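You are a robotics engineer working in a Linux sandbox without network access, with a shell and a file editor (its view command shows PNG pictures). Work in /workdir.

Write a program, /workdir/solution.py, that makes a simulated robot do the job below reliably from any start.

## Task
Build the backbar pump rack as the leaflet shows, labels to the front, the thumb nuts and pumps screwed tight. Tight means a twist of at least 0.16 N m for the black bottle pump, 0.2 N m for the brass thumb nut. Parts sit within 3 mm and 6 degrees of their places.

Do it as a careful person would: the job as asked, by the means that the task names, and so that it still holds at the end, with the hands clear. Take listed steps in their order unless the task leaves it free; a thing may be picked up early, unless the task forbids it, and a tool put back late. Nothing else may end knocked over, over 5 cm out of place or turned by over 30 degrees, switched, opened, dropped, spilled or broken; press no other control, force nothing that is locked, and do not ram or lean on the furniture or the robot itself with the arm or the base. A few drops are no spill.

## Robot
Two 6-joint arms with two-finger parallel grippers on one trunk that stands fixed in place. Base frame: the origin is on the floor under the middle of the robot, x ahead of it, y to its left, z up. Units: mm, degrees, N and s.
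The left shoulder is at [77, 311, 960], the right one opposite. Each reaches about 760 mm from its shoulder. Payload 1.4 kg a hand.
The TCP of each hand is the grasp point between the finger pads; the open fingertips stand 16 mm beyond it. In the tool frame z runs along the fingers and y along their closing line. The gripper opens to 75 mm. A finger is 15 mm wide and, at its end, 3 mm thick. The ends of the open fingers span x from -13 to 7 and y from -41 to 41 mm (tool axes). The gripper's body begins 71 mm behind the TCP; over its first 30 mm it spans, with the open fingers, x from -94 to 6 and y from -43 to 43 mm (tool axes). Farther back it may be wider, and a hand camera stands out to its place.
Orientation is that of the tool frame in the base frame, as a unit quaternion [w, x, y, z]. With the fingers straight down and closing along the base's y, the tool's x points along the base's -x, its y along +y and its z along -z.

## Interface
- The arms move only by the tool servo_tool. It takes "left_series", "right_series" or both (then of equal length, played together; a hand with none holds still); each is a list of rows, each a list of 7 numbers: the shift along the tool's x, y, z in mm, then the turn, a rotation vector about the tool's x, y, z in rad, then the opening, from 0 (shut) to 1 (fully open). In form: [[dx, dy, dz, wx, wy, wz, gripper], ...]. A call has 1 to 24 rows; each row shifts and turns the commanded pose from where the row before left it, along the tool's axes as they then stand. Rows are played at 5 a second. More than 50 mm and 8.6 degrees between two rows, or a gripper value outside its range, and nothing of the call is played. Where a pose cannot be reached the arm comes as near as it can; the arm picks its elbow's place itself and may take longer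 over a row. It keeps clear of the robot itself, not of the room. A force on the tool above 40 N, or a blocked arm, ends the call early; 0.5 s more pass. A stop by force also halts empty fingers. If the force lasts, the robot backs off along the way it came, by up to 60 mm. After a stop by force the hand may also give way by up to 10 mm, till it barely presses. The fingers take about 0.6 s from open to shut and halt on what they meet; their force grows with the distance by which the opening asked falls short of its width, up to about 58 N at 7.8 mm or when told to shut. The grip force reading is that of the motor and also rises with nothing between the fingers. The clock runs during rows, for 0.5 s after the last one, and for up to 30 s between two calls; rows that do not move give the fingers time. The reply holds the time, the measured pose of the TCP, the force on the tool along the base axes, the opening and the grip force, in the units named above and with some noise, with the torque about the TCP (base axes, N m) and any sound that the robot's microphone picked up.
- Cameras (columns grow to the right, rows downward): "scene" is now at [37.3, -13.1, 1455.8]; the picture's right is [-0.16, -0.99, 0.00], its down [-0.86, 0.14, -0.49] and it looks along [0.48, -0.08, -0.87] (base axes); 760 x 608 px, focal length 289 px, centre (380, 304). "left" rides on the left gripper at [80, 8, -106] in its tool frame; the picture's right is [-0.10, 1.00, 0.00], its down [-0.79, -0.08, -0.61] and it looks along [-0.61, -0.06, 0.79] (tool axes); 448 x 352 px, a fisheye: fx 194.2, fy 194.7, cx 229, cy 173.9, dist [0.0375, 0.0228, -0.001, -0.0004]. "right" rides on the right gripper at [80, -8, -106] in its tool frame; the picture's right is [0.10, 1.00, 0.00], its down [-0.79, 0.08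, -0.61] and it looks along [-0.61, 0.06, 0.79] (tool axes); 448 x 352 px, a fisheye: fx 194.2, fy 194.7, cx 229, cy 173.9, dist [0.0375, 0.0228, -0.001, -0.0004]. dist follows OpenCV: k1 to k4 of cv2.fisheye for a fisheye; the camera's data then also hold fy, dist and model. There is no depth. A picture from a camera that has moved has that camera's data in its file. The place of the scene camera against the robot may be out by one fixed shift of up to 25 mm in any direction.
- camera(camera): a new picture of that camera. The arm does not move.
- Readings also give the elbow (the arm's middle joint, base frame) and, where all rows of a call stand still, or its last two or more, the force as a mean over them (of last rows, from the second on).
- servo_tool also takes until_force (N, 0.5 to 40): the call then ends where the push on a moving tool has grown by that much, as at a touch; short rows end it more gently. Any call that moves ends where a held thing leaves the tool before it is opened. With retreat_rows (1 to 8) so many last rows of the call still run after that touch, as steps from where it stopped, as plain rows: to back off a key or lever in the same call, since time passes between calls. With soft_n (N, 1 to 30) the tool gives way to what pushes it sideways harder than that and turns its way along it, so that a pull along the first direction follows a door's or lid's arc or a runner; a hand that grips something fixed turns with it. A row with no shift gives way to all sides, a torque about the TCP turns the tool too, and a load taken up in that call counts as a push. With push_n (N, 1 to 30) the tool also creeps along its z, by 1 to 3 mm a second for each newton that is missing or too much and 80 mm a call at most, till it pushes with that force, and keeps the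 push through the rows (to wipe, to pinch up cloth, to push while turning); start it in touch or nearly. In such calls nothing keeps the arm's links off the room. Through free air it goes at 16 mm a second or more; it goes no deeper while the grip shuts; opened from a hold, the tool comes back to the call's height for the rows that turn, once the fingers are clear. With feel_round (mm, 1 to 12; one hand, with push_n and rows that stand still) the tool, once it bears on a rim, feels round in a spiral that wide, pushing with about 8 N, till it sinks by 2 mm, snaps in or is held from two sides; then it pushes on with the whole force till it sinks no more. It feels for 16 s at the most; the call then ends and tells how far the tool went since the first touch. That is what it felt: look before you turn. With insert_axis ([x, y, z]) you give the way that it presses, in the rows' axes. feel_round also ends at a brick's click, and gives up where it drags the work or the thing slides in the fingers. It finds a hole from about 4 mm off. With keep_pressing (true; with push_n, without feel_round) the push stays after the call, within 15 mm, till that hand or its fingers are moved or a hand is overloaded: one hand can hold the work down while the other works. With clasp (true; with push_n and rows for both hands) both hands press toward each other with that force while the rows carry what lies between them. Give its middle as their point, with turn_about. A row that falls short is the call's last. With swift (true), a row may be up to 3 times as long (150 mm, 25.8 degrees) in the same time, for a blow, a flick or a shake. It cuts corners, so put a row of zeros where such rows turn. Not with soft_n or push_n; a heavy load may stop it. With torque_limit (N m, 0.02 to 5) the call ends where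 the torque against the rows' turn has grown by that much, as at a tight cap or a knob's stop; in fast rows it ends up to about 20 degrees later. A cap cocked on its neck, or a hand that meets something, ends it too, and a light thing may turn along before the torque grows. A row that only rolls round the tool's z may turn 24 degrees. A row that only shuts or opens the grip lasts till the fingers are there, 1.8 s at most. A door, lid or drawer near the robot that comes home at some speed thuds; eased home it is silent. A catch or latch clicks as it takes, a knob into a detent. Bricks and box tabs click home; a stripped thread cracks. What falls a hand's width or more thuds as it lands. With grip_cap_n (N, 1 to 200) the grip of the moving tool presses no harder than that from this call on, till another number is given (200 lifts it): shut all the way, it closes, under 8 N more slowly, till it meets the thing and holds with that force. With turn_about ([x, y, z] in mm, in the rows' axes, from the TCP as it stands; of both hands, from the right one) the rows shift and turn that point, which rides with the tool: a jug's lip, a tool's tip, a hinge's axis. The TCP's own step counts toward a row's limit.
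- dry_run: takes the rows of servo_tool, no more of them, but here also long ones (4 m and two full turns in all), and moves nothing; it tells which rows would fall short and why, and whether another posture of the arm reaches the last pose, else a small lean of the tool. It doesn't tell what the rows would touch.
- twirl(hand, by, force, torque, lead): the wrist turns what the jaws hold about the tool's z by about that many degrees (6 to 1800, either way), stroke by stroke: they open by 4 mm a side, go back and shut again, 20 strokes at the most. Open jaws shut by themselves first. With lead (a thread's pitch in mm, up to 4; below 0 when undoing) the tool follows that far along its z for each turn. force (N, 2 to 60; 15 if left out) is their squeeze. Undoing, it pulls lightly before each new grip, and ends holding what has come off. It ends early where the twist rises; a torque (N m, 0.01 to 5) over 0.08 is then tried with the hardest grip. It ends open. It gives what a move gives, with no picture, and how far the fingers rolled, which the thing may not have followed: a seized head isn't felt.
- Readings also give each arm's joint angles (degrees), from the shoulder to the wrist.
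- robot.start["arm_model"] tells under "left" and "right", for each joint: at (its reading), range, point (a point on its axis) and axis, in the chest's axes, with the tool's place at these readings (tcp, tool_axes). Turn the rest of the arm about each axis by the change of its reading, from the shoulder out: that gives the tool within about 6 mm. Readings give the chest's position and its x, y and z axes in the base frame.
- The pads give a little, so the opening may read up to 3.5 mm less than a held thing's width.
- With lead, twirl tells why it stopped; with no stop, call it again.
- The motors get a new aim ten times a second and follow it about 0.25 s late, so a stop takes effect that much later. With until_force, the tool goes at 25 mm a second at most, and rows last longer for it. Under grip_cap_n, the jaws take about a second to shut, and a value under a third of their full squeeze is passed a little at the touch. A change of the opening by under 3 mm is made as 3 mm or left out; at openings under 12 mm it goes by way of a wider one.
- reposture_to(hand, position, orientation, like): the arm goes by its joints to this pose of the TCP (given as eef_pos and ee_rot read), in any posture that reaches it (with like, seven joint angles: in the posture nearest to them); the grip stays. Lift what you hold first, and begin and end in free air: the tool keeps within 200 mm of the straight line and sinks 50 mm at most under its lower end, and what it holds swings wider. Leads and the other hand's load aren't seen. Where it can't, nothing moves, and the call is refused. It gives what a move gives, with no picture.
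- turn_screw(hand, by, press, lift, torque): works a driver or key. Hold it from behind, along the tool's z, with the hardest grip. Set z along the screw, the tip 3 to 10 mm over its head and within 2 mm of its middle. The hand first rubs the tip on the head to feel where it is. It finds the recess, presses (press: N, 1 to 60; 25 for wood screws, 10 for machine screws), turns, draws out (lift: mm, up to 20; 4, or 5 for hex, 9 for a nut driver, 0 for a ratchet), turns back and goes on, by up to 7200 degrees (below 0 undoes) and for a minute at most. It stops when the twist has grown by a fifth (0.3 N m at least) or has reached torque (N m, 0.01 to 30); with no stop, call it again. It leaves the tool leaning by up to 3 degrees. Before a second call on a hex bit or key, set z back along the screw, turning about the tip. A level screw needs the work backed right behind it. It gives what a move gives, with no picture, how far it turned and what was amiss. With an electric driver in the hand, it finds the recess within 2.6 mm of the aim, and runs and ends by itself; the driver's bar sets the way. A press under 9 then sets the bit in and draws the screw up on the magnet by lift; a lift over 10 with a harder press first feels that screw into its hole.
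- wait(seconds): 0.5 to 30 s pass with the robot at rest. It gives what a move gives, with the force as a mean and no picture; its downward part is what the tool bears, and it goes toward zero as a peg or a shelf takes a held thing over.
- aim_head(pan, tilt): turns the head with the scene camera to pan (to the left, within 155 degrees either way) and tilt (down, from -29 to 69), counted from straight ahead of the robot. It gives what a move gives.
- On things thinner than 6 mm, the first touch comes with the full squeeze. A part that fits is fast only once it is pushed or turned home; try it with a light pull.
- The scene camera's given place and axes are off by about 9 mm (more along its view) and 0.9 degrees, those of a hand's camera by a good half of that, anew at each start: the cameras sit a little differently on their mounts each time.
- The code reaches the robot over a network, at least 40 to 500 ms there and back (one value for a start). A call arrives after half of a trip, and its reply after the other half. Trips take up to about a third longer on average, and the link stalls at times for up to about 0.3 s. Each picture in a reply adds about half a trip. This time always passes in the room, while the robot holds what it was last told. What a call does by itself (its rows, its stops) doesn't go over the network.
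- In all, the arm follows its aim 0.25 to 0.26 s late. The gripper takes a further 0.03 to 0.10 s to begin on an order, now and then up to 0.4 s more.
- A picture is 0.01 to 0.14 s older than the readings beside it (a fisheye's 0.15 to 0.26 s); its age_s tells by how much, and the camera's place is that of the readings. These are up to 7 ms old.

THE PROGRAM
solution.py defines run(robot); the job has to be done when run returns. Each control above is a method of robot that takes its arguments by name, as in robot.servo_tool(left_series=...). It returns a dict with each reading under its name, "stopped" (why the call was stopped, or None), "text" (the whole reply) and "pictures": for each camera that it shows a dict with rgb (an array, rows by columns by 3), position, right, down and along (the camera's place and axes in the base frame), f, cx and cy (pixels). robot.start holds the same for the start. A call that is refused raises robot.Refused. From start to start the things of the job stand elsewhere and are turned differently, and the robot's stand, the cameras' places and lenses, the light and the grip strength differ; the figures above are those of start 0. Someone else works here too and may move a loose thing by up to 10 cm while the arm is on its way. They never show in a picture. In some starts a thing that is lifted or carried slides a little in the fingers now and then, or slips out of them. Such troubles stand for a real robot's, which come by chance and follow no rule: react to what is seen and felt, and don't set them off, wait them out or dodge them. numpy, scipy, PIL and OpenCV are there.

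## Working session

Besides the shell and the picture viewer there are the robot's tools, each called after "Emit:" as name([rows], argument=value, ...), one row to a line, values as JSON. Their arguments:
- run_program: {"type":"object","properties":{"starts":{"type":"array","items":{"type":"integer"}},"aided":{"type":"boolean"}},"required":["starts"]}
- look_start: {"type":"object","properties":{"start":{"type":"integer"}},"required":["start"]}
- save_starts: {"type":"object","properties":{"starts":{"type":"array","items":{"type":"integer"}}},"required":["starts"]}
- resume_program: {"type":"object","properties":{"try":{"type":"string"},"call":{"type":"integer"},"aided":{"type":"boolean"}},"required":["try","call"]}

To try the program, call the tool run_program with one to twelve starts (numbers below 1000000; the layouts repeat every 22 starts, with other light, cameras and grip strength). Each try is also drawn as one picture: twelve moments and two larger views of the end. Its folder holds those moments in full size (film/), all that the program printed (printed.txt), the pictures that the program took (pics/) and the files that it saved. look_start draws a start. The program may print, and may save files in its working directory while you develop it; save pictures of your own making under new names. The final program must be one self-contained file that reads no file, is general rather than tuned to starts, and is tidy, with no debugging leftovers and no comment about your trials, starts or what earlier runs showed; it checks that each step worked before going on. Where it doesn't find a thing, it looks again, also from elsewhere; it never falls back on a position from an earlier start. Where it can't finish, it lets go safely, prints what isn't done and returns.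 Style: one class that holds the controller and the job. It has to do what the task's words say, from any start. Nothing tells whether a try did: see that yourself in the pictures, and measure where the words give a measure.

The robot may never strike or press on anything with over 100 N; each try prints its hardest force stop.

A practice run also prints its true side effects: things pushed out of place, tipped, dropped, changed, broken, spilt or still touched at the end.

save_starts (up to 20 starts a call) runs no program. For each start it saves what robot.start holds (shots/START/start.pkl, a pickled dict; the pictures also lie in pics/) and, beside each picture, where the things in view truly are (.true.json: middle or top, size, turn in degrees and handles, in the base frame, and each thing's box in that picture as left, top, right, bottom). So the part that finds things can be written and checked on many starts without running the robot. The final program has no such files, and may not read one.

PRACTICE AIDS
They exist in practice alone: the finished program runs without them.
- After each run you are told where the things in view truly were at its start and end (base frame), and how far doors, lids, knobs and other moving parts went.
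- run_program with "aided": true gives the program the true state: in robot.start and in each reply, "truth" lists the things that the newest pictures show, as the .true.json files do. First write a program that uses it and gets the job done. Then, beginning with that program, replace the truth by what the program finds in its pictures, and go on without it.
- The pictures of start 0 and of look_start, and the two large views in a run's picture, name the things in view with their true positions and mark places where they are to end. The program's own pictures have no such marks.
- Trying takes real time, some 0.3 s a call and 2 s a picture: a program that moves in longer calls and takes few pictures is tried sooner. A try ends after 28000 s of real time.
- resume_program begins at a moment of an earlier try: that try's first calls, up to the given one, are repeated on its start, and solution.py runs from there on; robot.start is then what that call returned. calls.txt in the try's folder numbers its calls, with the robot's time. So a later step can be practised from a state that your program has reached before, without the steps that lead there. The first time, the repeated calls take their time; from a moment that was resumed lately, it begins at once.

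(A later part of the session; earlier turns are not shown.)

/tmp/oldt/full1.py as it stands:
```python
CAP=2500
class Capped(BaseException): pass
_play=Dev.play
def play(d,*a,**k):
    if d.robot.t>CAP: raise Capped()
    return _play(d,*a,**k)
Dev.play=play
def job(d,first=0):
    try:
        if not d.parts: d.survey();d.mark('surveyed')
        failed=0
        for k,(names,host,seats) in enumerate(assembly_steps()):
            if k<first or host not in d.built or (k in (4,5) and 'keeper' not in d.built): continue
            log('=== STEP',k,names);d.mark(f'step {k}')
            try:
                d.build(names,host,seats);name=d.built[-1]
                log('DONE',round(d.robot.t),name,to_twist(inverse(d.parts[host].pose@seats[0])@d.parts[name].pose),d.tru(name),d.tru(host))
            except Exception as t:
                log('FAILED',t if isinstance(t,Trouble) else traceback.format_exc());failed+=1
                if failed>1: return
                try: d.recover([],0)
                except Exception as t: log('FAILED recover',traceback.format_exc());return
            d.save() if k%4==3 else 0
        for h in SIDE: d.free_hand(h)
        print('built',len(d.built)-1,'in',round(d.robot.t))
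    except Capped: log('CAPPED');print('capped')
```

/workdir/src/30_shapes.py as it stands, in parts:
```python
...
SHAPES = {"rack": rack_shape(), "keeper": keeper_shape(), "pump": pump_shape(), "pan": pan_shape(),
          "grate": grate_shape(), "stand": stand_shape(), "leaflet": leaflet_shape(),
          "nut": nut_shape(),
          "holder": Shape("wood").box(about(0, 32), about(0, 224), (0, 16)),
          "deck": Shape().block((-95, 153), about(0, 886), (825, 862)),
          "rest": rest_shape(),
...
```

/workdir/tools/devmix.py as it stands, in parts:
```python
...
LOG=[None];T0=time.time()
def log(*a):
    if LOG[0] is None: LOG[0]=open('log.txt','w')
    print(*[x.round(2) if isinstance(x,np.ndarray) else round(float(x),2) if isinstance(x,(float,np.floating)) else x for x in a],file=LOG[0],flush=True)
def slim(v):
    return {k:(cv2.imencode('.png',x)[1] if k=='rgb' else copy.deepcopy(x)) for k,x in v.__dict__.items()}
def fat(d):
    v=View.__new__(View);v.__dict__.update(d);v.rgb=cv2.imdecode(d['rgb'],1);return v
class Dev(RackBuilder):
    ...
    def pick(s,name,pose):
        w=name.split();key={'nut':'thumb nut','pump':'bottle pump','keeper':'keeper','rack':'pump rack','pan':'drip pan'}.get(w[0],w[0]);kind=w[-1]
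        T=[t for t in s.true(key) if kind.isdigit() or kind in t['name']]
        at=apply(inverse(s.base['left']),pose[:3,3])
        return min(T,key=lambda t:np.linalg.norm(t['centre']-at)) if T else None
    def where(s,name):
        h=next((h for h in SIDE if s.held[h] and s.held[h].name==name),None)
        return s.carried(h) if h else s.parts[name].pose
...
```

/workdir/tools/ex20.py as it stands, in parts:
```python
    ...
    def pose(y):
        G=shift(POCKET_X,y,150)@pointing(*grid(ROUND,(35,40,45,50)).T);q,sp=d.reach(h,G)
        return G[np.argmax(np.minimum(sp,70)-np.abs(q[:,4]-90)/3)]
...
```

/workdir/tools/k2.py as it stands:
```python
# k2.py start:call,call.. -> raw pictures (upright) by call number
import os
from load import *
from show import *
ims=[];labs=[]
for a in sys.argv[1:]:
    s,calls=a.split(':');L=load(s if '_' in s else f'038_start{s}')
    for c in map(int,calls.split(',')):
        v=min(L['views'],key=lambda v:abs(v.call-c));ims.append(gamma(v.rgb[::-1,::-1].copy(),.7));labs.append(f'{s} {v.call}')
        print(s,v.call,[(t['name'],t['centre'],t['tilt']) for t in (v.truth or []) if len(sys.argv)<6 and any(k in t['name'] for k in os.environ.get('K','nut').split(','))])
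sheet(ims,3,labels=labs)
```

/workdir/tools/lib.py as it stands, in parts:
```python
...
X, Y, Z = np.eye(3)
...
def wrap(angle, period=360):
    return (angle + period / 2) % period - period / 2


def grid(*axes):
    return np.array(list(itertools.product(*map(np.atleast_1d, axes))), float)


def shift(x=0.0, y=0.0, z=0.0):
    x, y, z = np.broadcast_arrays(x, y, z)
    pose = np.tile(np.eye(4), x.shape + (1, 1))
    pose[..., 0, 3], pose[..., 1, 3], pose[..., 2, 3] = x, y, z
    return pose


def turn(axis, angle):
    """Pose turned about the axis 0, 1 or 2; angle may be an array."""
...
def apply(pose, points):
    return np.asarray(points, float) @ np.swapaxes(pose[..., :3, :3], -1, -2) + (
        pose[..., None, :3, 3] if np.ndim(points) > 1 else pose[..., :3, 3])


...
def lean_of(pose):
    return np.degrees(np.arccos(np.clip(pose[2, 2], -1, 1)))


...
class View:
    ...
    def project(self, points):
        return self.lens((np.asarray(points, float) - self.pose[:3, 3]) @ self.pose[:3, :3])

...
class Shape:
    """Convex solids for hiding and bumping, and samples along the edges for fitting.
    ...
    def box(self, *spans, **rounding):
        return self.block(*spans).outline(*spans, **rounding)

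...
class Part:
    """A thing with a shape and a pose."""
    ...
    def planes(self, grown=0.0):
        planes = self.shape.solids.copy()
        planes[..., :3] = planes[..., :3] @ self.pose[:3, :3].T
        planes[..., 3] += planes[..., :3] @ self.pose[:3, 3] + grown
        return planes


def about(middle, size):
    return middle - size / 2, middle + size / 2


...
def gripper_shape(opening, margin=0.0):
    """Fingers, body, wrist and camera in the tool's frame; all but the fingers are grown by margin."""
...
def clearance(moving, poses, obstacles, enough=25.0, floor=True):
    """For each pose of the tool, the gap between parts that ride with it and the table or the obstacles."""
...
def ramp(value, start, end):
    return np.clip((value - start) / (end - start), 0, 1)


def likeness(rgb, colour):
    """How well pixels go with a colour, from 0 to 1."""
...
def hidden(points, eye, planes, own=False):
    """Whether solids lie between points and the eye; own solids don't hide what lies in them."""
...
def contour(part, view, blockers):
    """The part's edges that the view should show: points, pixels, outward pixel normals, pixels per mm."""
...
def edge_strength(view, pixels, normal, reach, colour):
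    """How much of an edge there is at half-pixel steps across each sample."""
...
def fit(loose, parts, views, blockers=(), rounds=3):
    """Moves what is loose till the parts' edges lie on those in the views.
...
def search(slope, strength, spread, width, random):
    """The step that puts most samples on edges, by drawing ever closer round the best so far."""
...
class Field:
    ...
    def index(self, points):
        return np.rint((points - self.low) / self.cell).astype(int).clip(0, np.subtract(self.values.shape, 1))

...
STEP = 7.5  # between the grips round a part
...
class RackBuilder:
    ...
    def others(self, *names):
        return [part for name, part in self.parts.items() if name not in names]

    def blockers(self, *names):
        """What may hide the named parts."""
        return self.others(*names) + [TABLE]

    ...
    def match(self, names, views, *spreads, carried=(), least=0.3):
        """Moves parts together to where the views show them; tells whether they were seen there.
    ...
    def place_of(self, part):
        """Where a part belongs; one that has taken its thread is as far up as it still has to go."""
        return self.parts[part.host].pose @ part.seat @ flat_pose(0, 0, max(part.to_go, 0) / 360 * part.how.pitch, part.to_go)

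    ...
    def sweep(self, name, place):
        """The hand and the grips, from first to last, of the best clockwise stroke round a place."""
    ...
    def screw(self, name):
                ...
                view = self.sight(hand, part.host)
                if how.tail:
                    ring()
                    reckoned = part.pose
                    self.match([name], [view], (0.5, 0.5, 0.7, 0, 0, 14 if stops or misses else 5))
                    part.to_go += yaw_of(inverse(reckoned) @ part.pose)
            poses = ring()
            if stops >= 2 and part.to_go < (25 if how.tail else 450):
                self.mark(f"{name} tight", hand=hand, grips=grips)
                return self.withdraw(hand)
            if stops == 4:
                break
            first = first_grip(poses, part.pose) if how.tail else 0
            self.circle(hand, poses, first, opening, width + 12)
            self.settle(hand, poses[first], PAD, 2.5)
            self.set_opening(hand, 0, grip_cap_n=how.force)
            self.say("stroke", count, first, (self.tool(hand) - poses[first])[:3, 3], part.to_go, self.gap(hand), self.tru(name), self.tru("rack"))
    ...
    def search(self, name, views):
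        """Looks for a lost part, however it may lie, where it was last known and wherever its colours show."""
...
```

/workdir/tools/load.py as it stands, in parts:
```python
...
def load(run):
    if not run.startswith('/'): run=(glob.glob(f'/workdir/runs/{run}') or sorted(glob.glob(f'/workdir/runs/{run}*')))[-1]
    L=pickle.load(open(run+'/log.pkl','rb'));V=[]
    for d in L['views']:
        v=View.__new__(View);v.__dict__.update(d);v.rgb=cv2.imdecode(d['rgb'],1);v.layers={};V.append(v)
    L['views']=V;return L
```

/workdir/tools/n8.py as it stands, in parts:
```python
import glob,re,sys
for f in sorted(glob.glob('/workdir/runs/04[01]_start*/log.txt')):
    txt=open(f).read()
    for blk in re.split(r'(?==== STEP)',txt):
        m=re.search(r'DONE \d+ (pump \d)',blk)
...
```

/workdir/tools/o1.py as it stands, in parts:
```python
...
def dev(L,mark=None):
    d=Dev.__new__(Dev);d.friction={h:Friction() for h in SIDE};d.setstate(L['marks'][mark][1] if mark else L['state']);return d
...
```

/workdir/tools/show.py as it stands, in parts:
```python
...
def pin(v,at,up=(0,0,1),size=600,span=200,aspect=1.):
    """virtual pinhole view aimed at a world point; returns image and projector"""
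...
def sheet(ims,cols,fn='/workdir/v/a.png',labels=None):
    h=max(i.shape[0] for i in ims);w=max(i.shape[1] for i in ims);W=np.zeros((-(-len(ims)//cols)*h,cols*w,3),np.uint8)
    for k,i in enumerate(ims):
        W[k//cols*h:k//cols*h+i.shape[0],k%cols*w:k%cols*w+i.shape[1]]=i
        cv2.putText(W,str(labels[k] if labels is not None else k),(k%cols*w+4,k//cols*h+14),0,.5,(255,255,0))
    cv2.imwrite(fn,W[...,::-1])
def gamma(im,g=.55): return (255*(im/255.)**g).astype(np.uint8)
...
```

```bash
cd /workdir; cat tools/devmix.py | cut -c1-260; cat tools/load.py tools/k1.py | cut -c1-260; cat tools/full1.py; nproc
```

```text
import pickle, time, traceback, os, glob
np.set_printoptions(precision=2, suppress=True, linewidth=170)
class Spy:
    """dev only: records every call"""
    def __init__(s, robot):
        s.r=robot; s.start=robot.start; s.Refused=robot.Refused; s.n=0; s.calls=[]; s.truth=robot.start.get('truth'); s.t=0
    def __getattr__(s, name):
        def f(**kw):
            r=getattr(s.r,name)(**kw); s.n+=1
            if r.get('truth'): s.truth=r['truth']
            s.t=r.get('time_s',s.t)
            s.calls.append((s.n,name,kw,{k:v for k,v in r.items() if k not in('pictures','text','truth')}))
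            extra=[l[:200] for l in r['text'].split('\n') if name!='camera' and l.strip() and not l.startswith(('time_s','left_','right_','chest','head pan')) and 'joints allow' not in l]
            if r.get('stopped') or extra: log('   [call',s.n,'stopped:',r.get('stopped'),extra,']')
            return r
        return f
LOG=[None];T0=time.time()
def log(*a):
    if LOG[0] is None: LOG[0]=open('log.txt','w')
    print(*[x.round(2) if isinstance(x,np.ndarray) else round(float(x),2) if isinstance(x,(float,np.floating)) else x for x in a],file=LOG[0],flush=True)
def slim(v):
    return {k:(cv2.imencode('.png',x)[1] if k=='rgb' else copy.deepcopy(x)) for k,x in v.__dict__.items()}
def fat(d):
    v=View.__new__(View);v.__dict__.update(d);v.rgb=cv2.imdecode(d['rgb'],1);return v
class Dev(RackBuilder):
    def __init__(s, robot):
        s.views=[]; s.marks={}; s.drives=[]; s.live=[]; spy=Spy(robot)
        if 'left' not in (spy.start.get('pictures') or {}) or 'right' not in spy.start['pictures']:
            old=pickle.load(open('/workdir/shots/0/start.pkl','rb'));spy.start={**old,**spy.start,'pictures':old['pictures']}
        super().__init__(spy)
    def look(s, *a, **k):
        v=super().look(*a, **k); s.note(v); return v
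    def note(s,v):
        v.call=s.robot.n; v.truth=s.robot.truth; s.views.append(slim(v)); s.live.append(v) if not s.parts else None
    def note_drive(s,hand,path,run,side,free):
        s.drives.append((s.robot.n,hand,s.read_joints(hand),s.trailing(hand),run,side,free,s.friction[hand].edges.copy(),np.array(path),s.joints(hand),s.held[hand] and s.held[hand].name))
    def say(s,*w): log('%d %.0f'%(s.robot.n,s.robot.t),*w)
    def mark(s,name,/,**k):
        s.marks[name]=(s.robot.n,s.getstate(),k);log('MARK',name,'call',s.robot.n)
    def restore(s,run,name):
        L=pickle.load(open(f'/workdir/runs/{run}/log.pkl','rb'));n,S,k=L['marks'][name];s.setstate(S);s.robot.n=n;return k
    def true(s,name):
        return [t for t in s.robot.truth if name in t['name']]
    PEEK=False
    def truly(s,name):
        if not (s.robot.truth and s.PEEK): return ''
        h=next((h for h in SIDE if s.held[h]),None) or max(SIDE,key=lambda h:np.abs(s.joints(h)-PARKED).max())
        s.look(h);return s.tru(name)
    MID={'nut':(0,0,6.3),'pump':(-5.6,0,-27),'bottle':(0,0,61.3),'keeper':(0,0,2.3),'pan':(0,0,7.8),'grate':(0,0,12.3),'tag':(0,0,18),'rack':(0,0,61)}
    def pick(s,name,pose):
        w=name.split();key={'nut':'thumb nut','pump':'bottle pump','keeper':'keeper','rack':'pump rack','pan':'drip pan'}.get(w[0],w[0]);kind=w[-1]
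        T=[t for t in s.true(key) if kind.isdigit() or kind in t['name']]
        at=apply(inverse(s.base['left']),pose[:3,3])
        return min(T,key=lambda t:np.linalg.norm(t['centre']-at)) if T else None
    def where(s,name):
        h=next((h for h in SIDE if s.held[h] and s.held[h].name==name),None)
        return s.carried(h) if h else s.parts[name].pose
    def tru(s,name):
        if not s.robot.truth: return ''
        t=s.pick(name,s.where(name));return t and '<%d %d %d y%d t%d>'%(*t['centre'],t['yaw'],t['tilt'])
    def judge(s,hand):
        """true minus estimated place of the held part against the rack"""
        if not (s.robot.truth and s.held[hand]): return
        n=s.held[hand].name;t=s.pick(n,s.carried(hand));r=s.pick('rack',s.parts['rack'].pose)
        if not(t and r): return
        R=flat_pose(*(r['centre']-61*Z),r['yaw']+90);e=inverse(s.parts['rack'].pose)@s.carried(hand)
        log('   ERR',n,(apply(inverse(R),t['centre'])-apply(e,s.MID[kind_of(n)])).round(1),'tilt',t['tilt'],round(lean_of(e),1),'az',round(wrap(yaw_of(s.tool(hand))+180)),'rack',r['centre'],r['yaw'])
    def inspect(s,name,views):
        ok=super().inspect(name,views);p=s.parts[name].pose
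        log('INSPECT',name,ok,'at',apply(p,s.MID[kind_of(name)]).round(),'base',apply(inverse(s.base['left'])@p,s.MID[kind_of(name)]).round(),'lean',round(lean_of(p)),s.robot.truth and s.tru(name))
        return ok
    def save(s):
        pickle.dump(dict(views=[slim(v) for v in s.live]+s.views[len(s.live):],drives=s.drives,calls=s.robot.calls,state=s.getstate(),marks=s.marks),open('log.pkl','wb'))
    def getstate(s):
        st={k:x for k,x in s.__dict__.items() if k not in('robot','reply','views','live','drives','marks','parts','held','trials','first') and not callable(x)}
        st['tried']=[tuple(p) for p in s.tried]
        st['friction']={h:f.__dict__ for h,f in s.friction.items()}
        enc=lambda p:p and {**p.__dict__,'how':None,'shape':next(k for k,x in SHAPES.items() if x is p.shape)}
        return copy.deepcopy((st,{k:enc(p) for k,p in s.parts.items()},{k:enc(p) for k,p in s.held.items()},{k:x for k,x in s.reply.items() if k not in('pictures','text')}))
    def setstate(s,S):
        def dec(d):
            if not d: return None
            p=Part.__new__(Part);p.__dict__.update(d);p.shape=SHAPES[d['shape']];p.how=next((HANDLING[k] for k in HANDLING if k in p.name),None);return p
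        s.built=['rack'];fr=s.friction;s.__dict__.update(S[0]);[fr[h].__dict__.update(f) for h,f in S[0].get('friction',{}).items()];s.friction=fr;s.tried=[Plan(*p) for p in S[0].get('tried',[]) if len(p)==len(Plan._fields)];s.parts={k:dec(d) for k,d in S[1].i
import resource,re
def START():
    import json
    T=json.load(open('/workdir/tools/starts.json'));k=min(T,key=lambda k:np.linalg.norm(np.subtract(T[k],FIRST[0])))
    return int(k) if np.linalg.norm(np.subtract(T[k],FIRST[0]))<2 else -1
FIRST=[None]
def run(robot):
    FIRST[0]=robot.start['left_eef_pos']
    d=Dev(robot)
    try: job(d)
    finally: d.save(); log('cpu',time.process_time(),'robot',d.robot.t,'calls',d.robot.n,'rss',resource.getrusage(0).ru_maxrss//1000,'wall',time.time()-T0)
import pickle,glob,sys
from lib import *
np.set_printoptions(precision=2,suppress=True,linewidth=170)
def load(run):
    if not run.startswith('/'): run=(glob.glob(f'/workdir/runs/{run}') or sorted(glob.glob(f'/workdir/runs/{run}*')))[-1]
    L=pickle.load(open(run+'/log.pkl','rb'));V=[]
    for d in L['views']:
        v=View.__new__(View);v.__dict__.update(d);v.rgb=cv2.imdecode(d['rgb'],1);v.layers={};V.append(v)
    L['views']=V;return L
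# k1.py start:mark:name ... -> the 3 last views before a mark, aimed at the part, with outline
from o1 import *
ims=[];labs=[]
for a in sys.argv[1:]:
    s,mark,name,*rest=a.split(':');span=float(rest[0]) if rest else 140
    L=load(s if '_' in s else f'038_start{s}');d=dev(L,mark);n=L['marks'][mark][0]
    p=d.parts[name];at=apply(p.pose,shell(p.shape)[0].mean(0))
    V=[v for v in L['views'] if n-50<v.call<=n and v.inside(v.project(at))]
    V=sorted(V,key=lambda v:np.linalg.norm(v.pose[:3,3]-at))[:3]
    for k,v in enumerate(V):
        im,pj=pin(v,at,size=340,span=span);im=gamma(im,.7)
        if k!=1:
            i,P,*_=contour(p,v,list(d.parts.values()));dots(im,pj,P,(255,0,0),1)
        ims.append(im);labs.append(f'{s} {name} {v.call}')
sheet(ims,3 if len(ims)<7 else 6 if len(ims)>12 else 3,labels=labs)
CAP=3400
class Capped(BaseException): pass
_play=Dev.play
def play(d,*a,**k):
    if d.robot.t>CAP: raise Capped()
    return _play(d,*a,**k)
Dev.play=play
def job(d,first=0):
    try:
        if not d.parts: d.survey();d.mark('surveyed')
        failed=0
        for k,(names,host,seats) in enumerate(assembly_steps()):
            if k<first or host not in d.built or (k in (4,5) and 'keeper' not in d.built): continue
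            log('=== STEP',k,names);d.mark(f'step {k}')
            try:
                d.build(names,host,seats);name=d.built[-1]
                log('DONE',round(d.robot.t),name,to_twist(inverse(d.parts[host].pose@seats[0])@d.parts[name].pose),d.tru(name),d.tru(host))
            except Exception as t:
                log('FAILED',t if isinstance(t,Trouble) else traceback.format_exc());failed+=1
                if failed>1: return
                try: d.recover([],0)
                except Exception as t: log('FAILED recover',traceback.format_exc());return
            d.save() if k%4==3 else 0
        for h in SIDE: d.free_hand(h)
        print('built',len(d.built)-1,'in',round(d.robot.t))
    except Capped: log('CAPPED');print('capped')
2
```

```bash
cd /workdir/tools; K=xxx OMP_NUM_THREADS=1 python3 k2.py 041_start11:244,249,254 041_start21:286,291,296; grep -n "def sheet" -A12 show.py | cut -c1-200
```

```text
041_start11 244 []
041_start11 249 []
041_start11 254 []
041_start21 286 []
041_start21 291 []
041_start21 296 []
21:def sheet(ims,cols,fn='/workdir/v/a.png',labels=None):
22-    h=max(i.shape[0] for i in ims);w=max(i.shape[1] for i in ims);W=np.zeros((-(-len(ims)//cols)*h,cols*w,3),np.uint8)
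23-    for k,i in enumerate(ims):
24-        W[k//cols*h:k//cols*h+i.shape[0],k%cols*w:k%cols*w+i.shape[1]]=i
25-        cv2.putText(W,str(labels[k] if labels is not None else k),(k%cols*w+4,k//cols*h+14),0,.5,(255,255,0))
26-    cv2.imwrite(fn,W[...,::-1])
27-def gamma(im,g=.55): return (255*(im/255.)**g).astype(np.uint8)
28-def ortho(V,F,ar,br,scale=4,axes=(0,1,2),level=0,mind=.35,maxd=330,top=8):
29-    """plane of frame F: picture's up = axes[0], left = axes[1]"""
30-    a=np.arange(ar[1],ar[0],-1/scale);b=np.arange(br[1],br[0],-1/scale)
31-    P=np.zeros((len(a),len(b),3));P[...,axes[0]]=a[:,None];P[...,axes[1]]=b[None];P[...,axes[2]]=level
32-    P=apply(F,P.reshape(-1,3)).reshape(P.shape);S=[];Q=[]
33-    for v in V:
```

View /workdir/v/a.png

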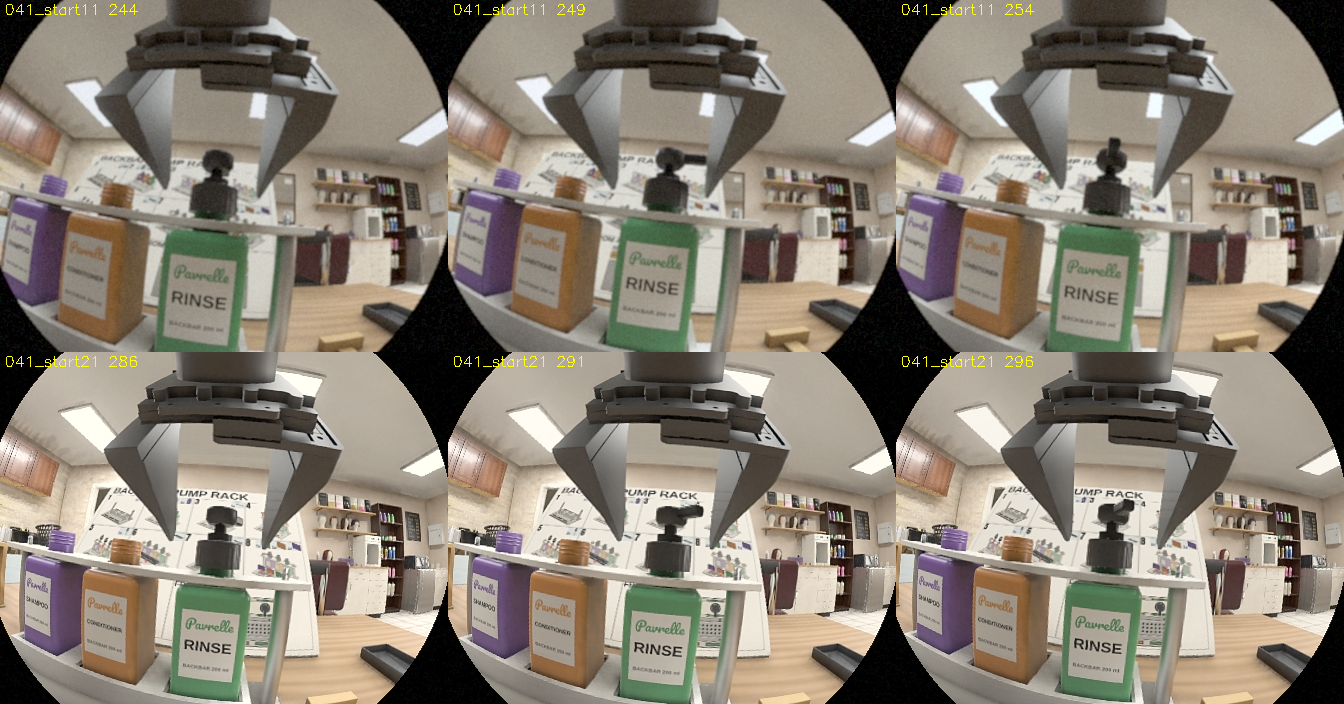

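```bash
cd /workdir/tools; cat o1.py | cut -c1-240; sed -n 1,20p show.py | cut -c1-200; grep -n "class View" -A75 ../src/20_camera.py
```

```text
from show import *
exec(open('devmix.py').read())
def dev(L,mark=None):
    d=Dev.__new__(Dev);d.friction={h:Friction() for h in SIDE};d.setstate(L['marks'][mark][1] if mark else L['state']);return d
def over(v,parts,at,span=80,size=450,g=.7,draw=True):
    im,pj=pin(v,at,size=size,span=span);im=gamma(im,g)
    if draw:
      for p in parts:
        i,P,*_=contour(p,v,parts);dots(im,pj,P,(255,0,0),1.2)
    return im
from load import *
def pin(v,at,up=(0,0,1),size=600,span=200,aspect=1.):
    """virtual pinhole view aimed at a world point; returns image and projector"""
    z=unit(np.array(at,float)-v.pose[:3,3]);x=unit(np.cross(z,up));y=np.cross(z,x);R=np.c_[x,y,z]
    f=size/span*np.linalg.norm(np.array(at)-v.pose[:3,3]);W=int(size*aspect)
    r,c=np.indices((size,W));d=np.dstack([(c-W/2)/f,(r-size/2)/f,np.ones((size,W))])@R.T
    uv=v.project(d+v.pose[:3,3]).astype(np.float32)
    im=cv2.remap(v.rgb,uv[...,0],uv[...,1],cv2.INTER_CUBIC)
    def pj(P):
        L=(np.asarray(P,float)-v.pose[:3,3])@R;return L[...,:2]/np.maximum(L[...,2:],1)*f+[W/2,size/2]
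    return im,pj
def lines(im,pj,Ls,col=(255,0,0),t=1):
    for L in Ls: cv2.polylines(im,[(pj(L)*16).round().astype(np.int32)],False,col,t,cv2.LINE_AA,4)
def dots(im,pj,P,col=(255,0,0),r=1):
    for p in pj(P): cv2.circle(im,tuple((p*16).round().astype(int).tolist()),int(16*r),col,-1,cv2.LINE_AA,4)
def boxl(lo,hi,T=np.eye(4)):
    C=np.array(list(itertools.product(*zip(lo,hi))),float)
    return [apply(T,C[[i,j]]) for i in range(8) for j in range(i) if bin(i^j).count('1')==1]
def circ(c,r,T=np.eye(4)):
    a=np.linspace(0,2*np.pi,40);return [apply(T,np.array(c)+r*np.c_[np.cos(a),np.sin(a),0*a])]
3:class View:
4-    """A picture with its lens and the pose of its camera."""
5-
6-    def __init__(self, picture, hand=None):
7-        self.rgb, self.hand = np.ascontiguousarray(picture["rgb"], np.uint8), hand
8-        self.focal = np.array([picture["f"], picture.get("fy", picture["f"])])
9-        self.centre = np.array([picture["cx"], picture["cy"]])
10-        self.fisheye = picture.get("dist")
11-        left, _, right = np.linalg.svd(np.array([picture["right"], picture["down"], picture["along"]], float).T)
12-        self.pose = shift(*picture["position"])
13-        self.pose[:3, :3] = left @ right
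14-        self.joints = self.opening = self.mount = None
15-
16-    @property
17-    def blind(self):
18-        """The solids of the camera's own gripper."""
19-        if self.mount is None:
20-            return np.zeros((0, 10, 4))
21-        return Part("gripper", gripper_shape(round(self.opening)), self.pose @ inverse(self.mount)).planes(1.2)
22-
23-    def tint(self, gains):
24-        self.rgb = np.rint(self.rgb * gains).clip(0, 255).astype(np.uint8)
25-
26-    def _stretch(self, angle):
27-        return 1 + sum(k * angle ** (2 * i + 2) for i, k in enumerate(self.fisheye))
28-
29-    def lens(self, points):
30-        """Pixels of points given in the camera's frame."""
31-        if self.fisheye is None:
32-            scale = 1 / np.maximum(points[..., 2], 1e-3)
33-        else:
34-            radius = np.hypot(points[..., 0], points[..., 1]) + 1e-9
35-            angle = np.arctan2(radius, points[..., 2])
36-            scale = angle * self._stretch(np.minimum(angle, 1.6)) / radius
37-        return points[..., :2] * scale[..., None] * self.focal + self.centre
38-
39-    def project(self, points):
40-        return self.lens((np.asarray(points, float) - self.pose[:3, 3]) @ self.pose[:3, :3])
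41-
42-    def bearings(self, pixels):
43-        """Unit rays through pixels, in the camera's frame."""
44-        plane = (np.asarray(pixels, float) - self.centre) / self.focal
45-        radius = np.linalg.norm(plane, axis=-1, keepdims=True) + 1e-9
46-        angle = np.arctan(radius)
47-        if self.fisheye is not None:
48-            for _ in range(10):
49-                angle = radius / self._stretch(angle)
50-        return np.concatenate([plane * np.sin(angle) / radius, np.cos(angle)], -1)
51-
52-    def on_level(self, pixels, height):
53-        rays = self.bearings(pixels) @ self.pose[:3, :3].T
54-        return self.pose[:3, 3] + rays * (height - self.pose[2, 3]) / np.minimum(rays[..., 2:], -1e-3)
55-
56-    def inside(self, pixels, border=3):
57-        height, width = self.rgb.shape[:2]
58-        ok = np.all((pixels >= border) & (pixels <= [width - 1 - border, height - 1 - border]), -1)
59-        if self.fisheye is not None:
60-            ok &= np.linalg.norm(pixels - self.centre, axis=-1) < LENS_CIRCLE - border
61-        return ok
62-
63-    def open_sight(self, known=()):
64-        """1 where the picture shows the room, 0 where it shows known parts, the camera's own gripper or nothing."""
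65-        height, width = self.rgb.shape[:2]
66-        pixels = np.stack(np.meshgrid(np.arange(2, width, 4), np.arange(2, height, 4)), -1).reshape(-1, 2)
67-        clear = self.inside(pixels) & ~hidden(apply(self.pose, 500 * self.bearings(pixels)), self.pose[:3, 3], self.blind)
68-        clear = cv2.resize(clear.reshape(height // 4, -1).astype(np.float32), (width, height), interpolation=cv2.INTER_NEAREST)
69-        for part in known:
70-            for points in part.shape.wires:
71-                local = apply(inverse(self.pose) @ part.pose, points)
72-                if local[:, 2].min() > 0:
73-                    cv2.fillConvexPoly(clear, cv2.convexHull(np.rint(self.lens(local).clip(-2000, 2000)).astype(np.int32)), 0)
74-        return clear
75-
76-
77-LENS_CIRCLE = 226
78-
```

```bash
cd /workdir/tools; cat > z1.py <<'E'
# collect pump looks: (view, parts, name, true yaw rel. host, reckoned)
from o1 import *
import re
LOG[0]=open('/dev/null','w')
out=[]
for run in sorted(glob.glob('/workdir/runs/04[01]_start*'))[int(sys.argv[1])::2]:
    L=load(run);txt=open(run+'/log.txt').read();V={v.call:v for v in L['views']}
    for blk in re.split(r'(?==== STEP)',txt):
        m=re.search(r'MARK (pump \d) tight',blk)
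        if not m: continue
        name=m[1];d=dev(L,f'{name} tight');part=d.parts[name]
        for c in map(int,re.findall(r'\n(\d+) \d+ match %s 1 '%name,blk[blk.index(' sweep '):])):
            v=V[c];t=d.pick.__func__
            class R: truth=v.truth
            d.robot=R;d.robot.n=c;d.robot.t=0
            tp=d.pick(name,part.pose);tb=d.pick(part.host,d.parts[part.host].pose)
            if not tp or not tb: continue
            base=-135 if int(run.split('start')[1])%22==18 else -90
            yaw=wrap(tp['yaw']-base-wrap(2*(tb['yaw']-base))/2);part.to_go=yaw+360*round(((tp['centre'][2]-830.5)*120-yaw)/360)
            part.pose=d.place_of(part)
            rest=[n for n in d.built if n!=name]
            d.match(rest,[v],(1.2,1.2,.6,.12,.12,.4),(5,5,2,.3,.3,1.6),least=.4);d.match([part.host],[v],(.6,.6,.2,.2,.2,.7))
            enc=lambda p:(p.name,next(k for k,x in SHAPES.items() if x is p.shape),p.pose.copy())
            v.truth=None
            out.append((run[-11:],c,slim(v),[enc(p) for p in d.blockers(name) if p.name in d.built],d.place_of(part),yaw))
pickle.dump(out,open(f'/workdir/v/nozzles{sys.argv[1]}.pkl','wb'));print(len(out))
E
time (OMP_NUM_THREADS=1 python3 z1.py 0 & OMP_NUM_THREADS=1 python3 z1.py 1; wait); sed -n 1,75p ../src/30_shapes.py
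```

```text
292
302
# ------------------------------------------------------------------ shapes

PRINTED = -1e-6  # in place of a radius: the edge of something printed on its first face


class Shape:
    """Convex solids for hiding and bumping, and samples along the edges for fitting.

    A sample is a point, its edge's direction, the two faces that meet there and the edge's radius.
    """

    def __init__(self, colour=None):
        self.colour, self.samples, self.wires = colour, np.zeros((0, 13)), []
        self.trim = None  # a piece of another colour
        self.printed = None  # points on the print on its front and back, plain points beside them, and how much paler the print is at least
        self.solids, self.bounds, self.skin = np.zeros((0, 10, 4)), np.zeros((0, 2, 3)), np.zeros((0, 3))

    @staticmethod
    def count(length):
        return int(np.ceil(1.3 * np.sqrt(length)))

    def solid(self, corners):
        corners = np.array(corners, float)
        planes = np.unique(ConvexHull(corners).equations.round(4) * [1, 1, 1, -1] + 0.0, axis=0)
        self.solids = np.r_[self.solids, np.resize(planes, (1, 10, 4))]
        self.bounds = np.r_[self.bounds, [[corners.min(0), corners.max(0)]]]
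        touches = np.abs(corners @ planes[:, :3].T - planes[:, 3]) < 0.1
        lines = [np.linspace(corners[a], corners[b], 2 + int(np.linalg.norm(corners[a] - corners[b]) / 8))[1:-1]
                 for a, b in np.argwhere(np.triu(touches.astype(int) @ touches.T, 1) >= 2)]
        self.wires.append(np.concatenate([corners] + lines))
        self.skin = np.concatenate(self.wires)
        return self

    def block(self, *spans):
        return self.solid(list(itertools.product(*spans)))

    def prism(self, x, y, zs, radius):
        ring = apply(turn(2, np.arange(8) * 45.0 + 22.5), 1.04 * radius * X)
        return self.solid(np.r_[ring + [x, y, zs[0]], ring + [x, y, zs[1]]])

    def edge(self, points, direction, face, other, radius=0.0):
        columns = np.broadcast_arrays(points, direction, face, other)
        self.samples = np.r_[self.samples, np.c_[np.hstack(columns), np.full(len(points), radius)]]
        return self

    def line(self, start, end, face, other, radius=0.0):
        start, end = np.asarray(start, float), np.asarray(end, float)
        count = self.count(np.linalg.norm(end - start))
        points = start + (np.arange(count)[:, None] + 0.5) / count * (end - start)
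        return self.edge(points, unit(end - start), face, other, radius)

    def outline(self, *spans, radius=0.0, corner=0.0, sense=1, axes=(0, 1, 2), ends=(0, 1)):
        """Edges of a box; radius rounds them all, corner the upright ones; sense -1 makes it a recess."""
        spans = np.array(spans, float)
        for axis in axes:
            i, j = (axis + 1) % 3, (axis + 2) % 3
            rounding, short = (max(radius, corner), radius) if axis == 2 else (radius, max(radius, corner))
            for a, b in itertools.product((0, 1), repeat=2):
                if axis == 2 or (a if i == 2 else b) in ends:
                    faces = np.eye(3)[[i, j]] * [[2 * a - 1], [2 * b - 1]]
                    middle = spans[[i, j], [a, b]] @ np.abs(faces) - rounding * faces.sum(0)
                    start, end = middle + np.outer(spans[axis] + [short, -short], np.eye(3)[axis])
                    self.line(start, end, *(faces * [sense, sense, 1]), rounding)
        return self

    def box(self, *spans, **rounding):
        return self.block(*spans).outline(*spans, **rounding)

    def recess(self, xs, ys, top):
        return self.outline(xs, ys, (top, top), sense=-1, axes=(0, 1), ends=(1,))

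    def rim(self, x, y, z, radius, face=1, sense=1):
        out = apply(turn(2, np.linspace(0, 360, 2 * self.count(6 * radius), endpoint=False)), X)
        return self.edge([x, y, z] + radius * out, np.cross(Z, out), face * Z, sense * out)

real	0m51.924s
user	1m32.948s
sys	0m1.215s
```

```bash
cd /workdir/tools; cat > z2.py <<'E'
from o1 import *
D=sum((pickle.load(open(f'/workdir/v/nozzles{k}.pkl','rb')) for k in (0,1)),[])[int(sys.argv[1])::2]
SP=SHAPES['pump'];Y=np.arange(-180,180,4.)
noz=Shape('black').box((-27.7,-11),about(0,7.6),(35.3,41.6),radius=1)
noz.samples=noz.samples[noz.samples[:,0]<-12.5]
noz.solids=SP.solids
inner=grid(np.arange(-26,-12,2.2),(-2,0,2),(37,40))
rnd=np.random.default_rng(int(sys.argv[1]));out=[]
for run,c,v,parts,pose,yaw in D:
    v=fat(v);bl=[Part(n,SHAPES[s],p) for n,s,p in parts]
    err=rnd.choice([0,0,-20,-40,-80]);p=Part('pump',SP,pose@turn(2,err))
    fit([([p],shift(*p.pose[:3,3]),(0.5,0.5,0.7,0,0,0))],[p],[v],bl)
    base=p.pose@turn(2,-err);E=[];A=[]
    black=likeness(v.rgb,'black');lg=np.log(v.rgb.mean(2).astype(np.float32)+6)
    for y in Y:
        q=Part('pump',noz,base@turn(2,y));i,P,pix,nrm,g=contour(q,v,bl)
        if len(i):
            pl,st=edge_strength(v,pix,nrm,3,'black');s=(st*np.exp(-.5*(pl/.9)**2)).max(1)
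            f=lambda x:cv2.remap(lg,x[:,None].astype(np.float32),None,cv2.INTER_LINEAR)[:,0]
            E.append((len(i),s.sum(),np.clip(f(pix+1.5*nrm)-f(pix-1.5*nrm),-.5,.5).sum()))
        else: E.append((0,0,0))
        P=apply(q.pose,inner);eye=v.pose[:3,3];far=eye+(P-eye)*1.6
        body=Part('b',SP,base).planes(1.0)[:4]
        vis=~hidden(far,eye,body)&~hidden(P,eye,v.blind);pix=v.project(P[vis]).astype(np.float32)
        if vis.any():
            g=lambda im:cv2.remap(im.astype(np.float32),pix[:,None],None,cv2.INTER_LINEAR)[:,0]
            ref=np.median(cv2.remap(lg,v.project(apply(base,grid((-5,0,5),(-5,0,5),(36,39))))[:,None].astype(np.float32),None,cv2.INTER_LINEAR))
            A.append((vis.sum(),g(black).sum(),ramp(g(lg)-ref,0.9,0.4).sum()))
        else: A.append((0,0,0))
    out.append((run,c,yaw,err,np.array(E),np.array(A)))
pickle.dump(out,open(f'/workdir/v/nozs{sys.argv[1]}.pkl','wb'))
E
time (OMP_NUM_THREADS=1 python3 z2.py 0 & OMP_NUM_THREADS=1 python3 z2.py 1; wait)
cat > z3.py <<'E'
import pickle,numpy as np
D=sum((pickle.load(open(f'/workdir/v/nozs{k}.pkl','rb')) for k in (0,1)),[]);Y=np.arange(-180,180,4.)
E=np.array([d[4] for d in D]);A=np.array([d[5] for d in D]);yaw=np.array([d[2] for d in D]);err=np.array([d[3] for d in D])
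print(E[:,45].mean(0),E[:,[20,30,60,70]].mean((0,1)),A[:,45].mean(0),A[:,[20,30,60,70]].mean((0,1)))
def rep(n,S):
    e=Y[S.argmax(1)];front=np.abs(yaw)<15;back=np.abs(yaw)>140
    print('%-34s'%n,'>12: %d  >25: %d | front n%d >12: %d sd %.1f mean %.1f| back n%d >12 %d | err0 >12: %d'%((abs(e)>12).sum(),(abs(e)>25).sum(),front.sum(),(abs(e[front])>12).sum(),e[front&(abs(e)<13)].std(),e[front&(abs(e)<13)].mean(),back.sum(),(abs(e[back])>12).sum(),(abs(e[err==0])>12).sum()))
    return e
d=(Y[None]-err[:,None]+180)%360-180
prior=lambda w:-w*(1-np.exp(-(d/10)**2))*.5-w*np.where(d>0,d/100,-d/30).clip(0,2)
if __name__=='__main__':
  for p in (.2,.3,.4): rep(f'edge {p}',E[...,1]-p*E[...,0])
  for p in (.05,.1,.2): rep(f'pol {p}',E[...,2]-p*E[...,0])
  for p in (.4,.6): rep(f'black {p}',A[...,1]-p*A[...,0]);rep(f'rel {p}',A[...,2]-p*A[...,0])
  for k in (.1,.3,.6): rep(f'edge+rel {k}',E[...,1]-.3*E[...,0]+k*(A[...,2]-.7*A[...,0]));rep(f'edge+pol {k}',E[...,1]-.3*E[...,0]+3*k*(E[...,2]-.1*E[...,0]))
  for w in (.5,1,2): rep(f'edge+prior {w}',E[...,1]-.3*E[...,0]+prior(w));rep(f'edge+pol+prior {w}',E[...,1]+E[...,2]-.4*E[...,0]+prior(w))
E
python3 z3.py
```

```text
[15.98484848  9.59189067  6.57708229] [15.59343434  1.389593    0.49547622] [22.03030303 21.78261913 20.0499078 ] [27.94991582  2.94904697  1.03304974]
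edge 0.2                           >12: 54  >25: 37 | front n174 >12: 22 sd 1.2 mean 0.2| back n70 >12 19 | err0 >12: 18
edge 0.3                           >12: 66  >25: 52 | front n174 >12: 30 sd 1.2 mean 0.1| back n70 >12 17 | err0 >12: 23
edge 0.4                           >12: 102  >25: 86 | front n174 >12: 52 sd 0.8 mean 0.1| back n70 >12 19 | err0 >12: 35
pol 0.05                           >12: 98  >25: 83 | front n174 >12: 52 sd 2.6 mean 0.2| back n70 >12 33 | err0 >12: 34
pol 0.1                            >12: 96  >25: 79 | front n174 >12: 57 sd 2.4 mean 0.2| back n70 >12 26 | err0 >12: 34
pol 0.2                            >12: 104  >25: 83 | front n174 >12: 70 sd 1.0 mean 0.1| back n70 >12 22 | err0 >12: 35
black 0.4                          >12: 104  >25: 87 | front n174 >12: 34 sd 1.8 mean -0.3| back n70 >12 30 | err0 >12: 39
rel 0.4                            >12: 113  >25: 93 | front n174 >12: 35 sd 1.3 mean -0.1| back n70 >12 41 | err0 >12: 41
black 0.6                          >12: 105  >25: 87 | front n174 >12: 34 sd 1.6 mean -0.4| back n70 >12 33 | err0 >12: 39
rel 0.6                            >12: 134  >25: 111 | front n174 >12: 35 sd 1.2 mean -0.2| back n70 >12 49 | err0 >12: 46
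edge+rel 0.1                       >12: 63  >25: 47 | front n174 >12: 27 sd 1.2 mean 0.2| back n70 >12 18 | err0 >12: 22
edge+pol 0.1                       >12: 69  >25: 56 | front n174 >12: 37 sd 1.5 mean 0.3| back n70 >12 16 | err0 >12: 23
edge+rel 0.3                       >12: 69  >25: 53 | front n174 >12: 26 sd 1.2 mean 0.2| back n70 >12 20 | err0 >12: 25
edge+pol 0.3                       >12: 77  >25: 61 | front n174 >12: 47 sd 1.2 mean 0.2| back n70 >12 19 | err0 >12: 26
edge+rel 0.6                       >12: 83  >25: 65 | front n174 >12: 25 sd 1.2 mean 0.2| back n70 >12 22 | err0 >12: 29
edge+pol 0.6                       >12: 81  >25: 66 | front n174 >12: 50 sd 1.4 mean 0.3| back n70 >12 20 | err0 >12: 26
edge+prior 0.5                     >12: 48  >25: 34 | front n174 >12: 21 sd 1.2 mean 0.2| back n70 >12 13 | err0 >12: 13
edge+pol+prior 0.5                 >12: 64  >25: 50 | front n174 >12: 38 sd 1.8 mean 0.4| back n70 >12 16 | err0 >12: 20
edge+prior 1                       >12: 39  >25: 20 | front n174 >12: 16 sd 1.1 mean 0.1| back n70 >12 14 | err0 >12: 8
edge+pol+prior 1                   >12: 56  >25: 40 | front n174 >12: 31 sd 2.0 mean 0.6| back n70 >12 16 | err0 >12: 12
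edge+prior 2                       >12: 36  >25: 17 | front n174 >12: 9 sd 1.4 mean 0.2| back n70 >12 19 | err0 >12: 5
edge+pol+prior 2                   >12: 43  >25: 28 | front n174 >12: 20 sd 2.1 mean 0.6| back n70 >12 16 | err0 >12: 8
real	0m49.492s
user	1m36.460s
sys	0m0.609s
```

```bash
cd /workdir/tools; cat > z4.py <<'E'
from o1 import *
from z3 import *
ALL=sum((pickle.load(open(f'/workdir/v/nozzles{k}.pkl','rb')) for k in (0,1)),[]);IDX={(a[0],a[1]):a for a in ALL}
def showbad(e,keys,n=32,skip=0):
    ims=[];labs=[]
    for k in np.flatnonzero(abs(e)>12)[skip:][:n]:
        run,c,v,parts,pose,y=IDX[keys[k]];v=fat(v)
        im,pj=pin(v,apply(pose,[0,0,30]),size=190,span=80);ims.append(gamma(im,.8));labs.append(f'{run[-2:]} {c} y{y:.0f} e{e[k]:.0f}')
    sheet(ims,8,labels=labs)
if __name__=='__main__':
    e=rep('',E[...,1]-.2*E[...,0]);showbad(e,[d[:2] for d in D],40)
E
OMP_NUM_THREADS=1 python3 z4.py
```

```text
[15.98  9.59  6.58] [15.59  1.39  0.5 ] [22.03 21.78 20.05] [27.95  2.95  1.03]
                                   >12: 54  >25: 37 | front n174 >12: 22 sd 1.2 mean 0.2| back n70 >12 19 | err0 >12: 18
```

View /workdir/v/a.png

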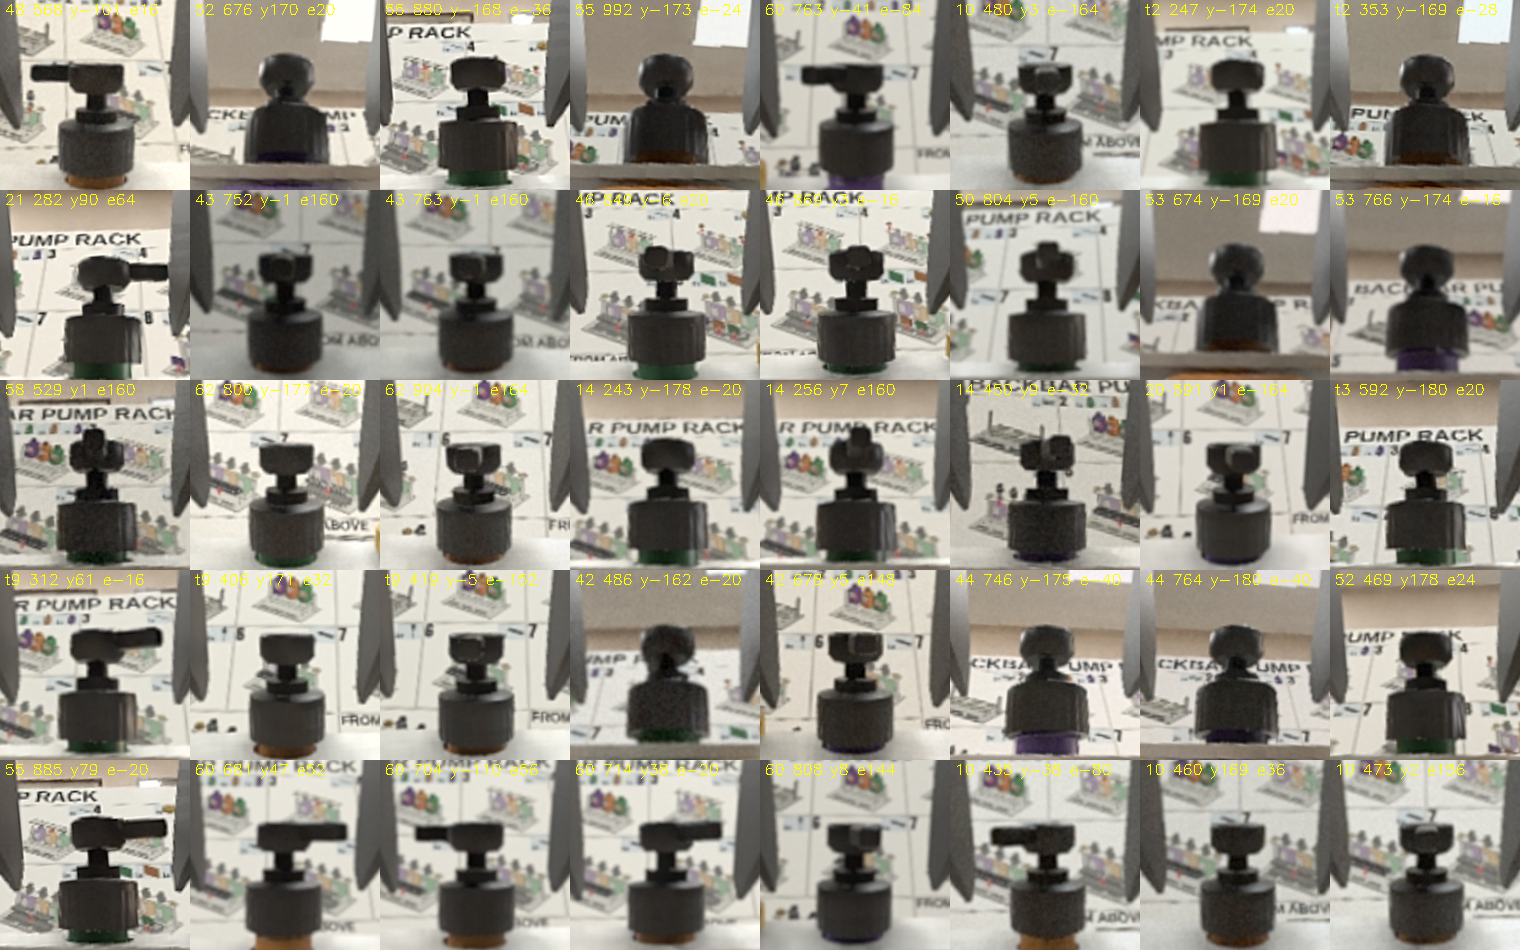

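```bash
cd /workdir/tools; cat > z5.py <<'E'
from o1 import *
import re
LOG[0]=open('/dev/null','w')
for run in sorted(glob.glob('/workdir/runs/040_start*'))[int(sys.argv[1])::2]:
    L=pickle.load(open(run+'/log.pkl','rb'));row=[]
    for m in [m for m in L['marks'] if re.match(r'pump \d tight',m)]:
        name=m[:6];d=dev(L,m);d.tried=[];p=d.parts[name];r=[]
        for w in (66,71,75):
            d.free_opening=lambda n:w
            hand,grips=d.sweep(name,d.parts[p.host].pose@p.seat)
            poses=shift(*p.pose[:3,3])@grips
            low=clearance([Part('g',gripper_shape(w,3),np.eye(4))],poses,d.others(name))
            r.append('%s%d/%.1f t%d low%d'%(hand[0],len(grips),d.report[2],180-lean_of(grips[0]),(low<1.5).sum()))
        row.append(' '.join(r))
    print(run[-2:],' | '.join(row))
E
time (OMP_NUM_THREADS=1 python3 z5.py 0 & OMP_NUM_THREADS=1 python3 z5.py 1; wait)
```

```text
43 r19/7.1 t60 low2 r15/5.8 t74 low8 r15/5.8 t74 low9 | r18/3.4 t45 low3 l12/3.7 t80 low4 l12/3.7 t80 low5 | l15/4.0 t65 low3 l15/4.0 t65 low6 l15/4.0 t65 low6
46 r18/4.3 t50 low2 r14/5.7 t80 low11 r14/5.7 t80 low10 | l11/2.7 t80 low3 l10/1.7 t80 low4 l10/1.7 t80 low4 | l13/4.7 t80 low9 l13/4.7 t80 low10 l13/4.7 t80 low10
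50 r17/6.9 t70 low4 r15/5.8 t74 low7 r15/5.8 t74 low8 | l11/2.7 t80 low3 l11/2.7 t80 low4 l10/1.7 t80 low4 | l18/3.4 t45 low5 l14/3.9 t70 low6 l14/3.0 t65 low5
53 r19/7.1 t60 low3 r17/6.9 t70 low8 r15/5.8 t74 low11 | l11/2.7 t80 low3 l10/1.7 t80 low4 l10/1.7 t80 low4 | l14/4.8 t74 low5 l14/4.8 t74 low8 l13/4.7 t80 low8
58 r18/6.1 t60 low4 r18/7.9 t70 low7 r18/7.9 t70 low8 | l11/2.7 t80 low4 l11/2.7 t80 low5 l10/1.7 t80 low5 | l14/3.9 t70 low4 l14/3.9 t70 low7 l14/3.9 t70 low7
62 r14/4.8 t74 low8 r14/4.8 t74 low9 r13/4.7 t80 low11 | r19/3.4 t40 low2 r19/3.4 t40 low2 r19/3.4 t40 low3 | r16/-1.4 t30 low2 r5/-3.3 t80 low5 r5/-3.3 t80 low5
42 r16/6.8 t74 low5 r16/6.8 t74 low7 r16/6.8 t74 low8 | l19/3.4 t40 low2 l19/3.4 t40 low2 l19/3.4 t40 low2 | l19/4.4 t45 low5 l12/2.8 t74 low8 l12/2.8 t74 low8
44 r18/7.9 t70 low4 r16/6.8 t74 low9 r16/6.8 t74 low10 | l12/3.7 t80 low3 l12/3.7 t80 low4 l12/3.7 t80 low4 | l14/4.8 t74 low5 l14/4.8 t74 low7 l14/4.8 t74 low7
48 r17/6.9 t70 low4 r17/6.9 t70 low7 r17/6.9 t70 low7 | l18/3.4 t45 low2 l12/3.7 t80 low4 l16/2.3 t50 low4 | l19/4.4 t45 low4 l13/3.8 t74 low7 l13/2.9 t70 low6
52 r18/7.0 t65 low4 r18/7.0 t65 low6 r18/7.0 t65 low7 | l12/3.7 t80 low4 l12/3.7 t80 low4 l12/3.7 t80 low5 | l14/3.9 t70 low3 l14/3.9 t70 low6 l13/4.7 t80 low9
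55 r16/6.8 t74 low8 r16/6.8 t74 low8 r16/6.8 t74 low10 | l12/3.7 t80 low3 l11/2.7 t80 low4 l11/2.7 t80 low4 | l14/3.9 t70 low5 l13/4.7 t80 low9 l13/4.7 t80 low9
60 r19/8.0 t65 low3 r17/6.9 t70 low7 r17/6.9 t70 low7 | l16/2.3 t50 low4 l10/1.7 t80 low5 l9/0.7 t80 low5 | l19/3.4 t40 low2 l13/3.8 t74 low8 l13/3.8 t74 low8
real	0m17.880s
user	0m34.449s
sys	0m0.497s
```

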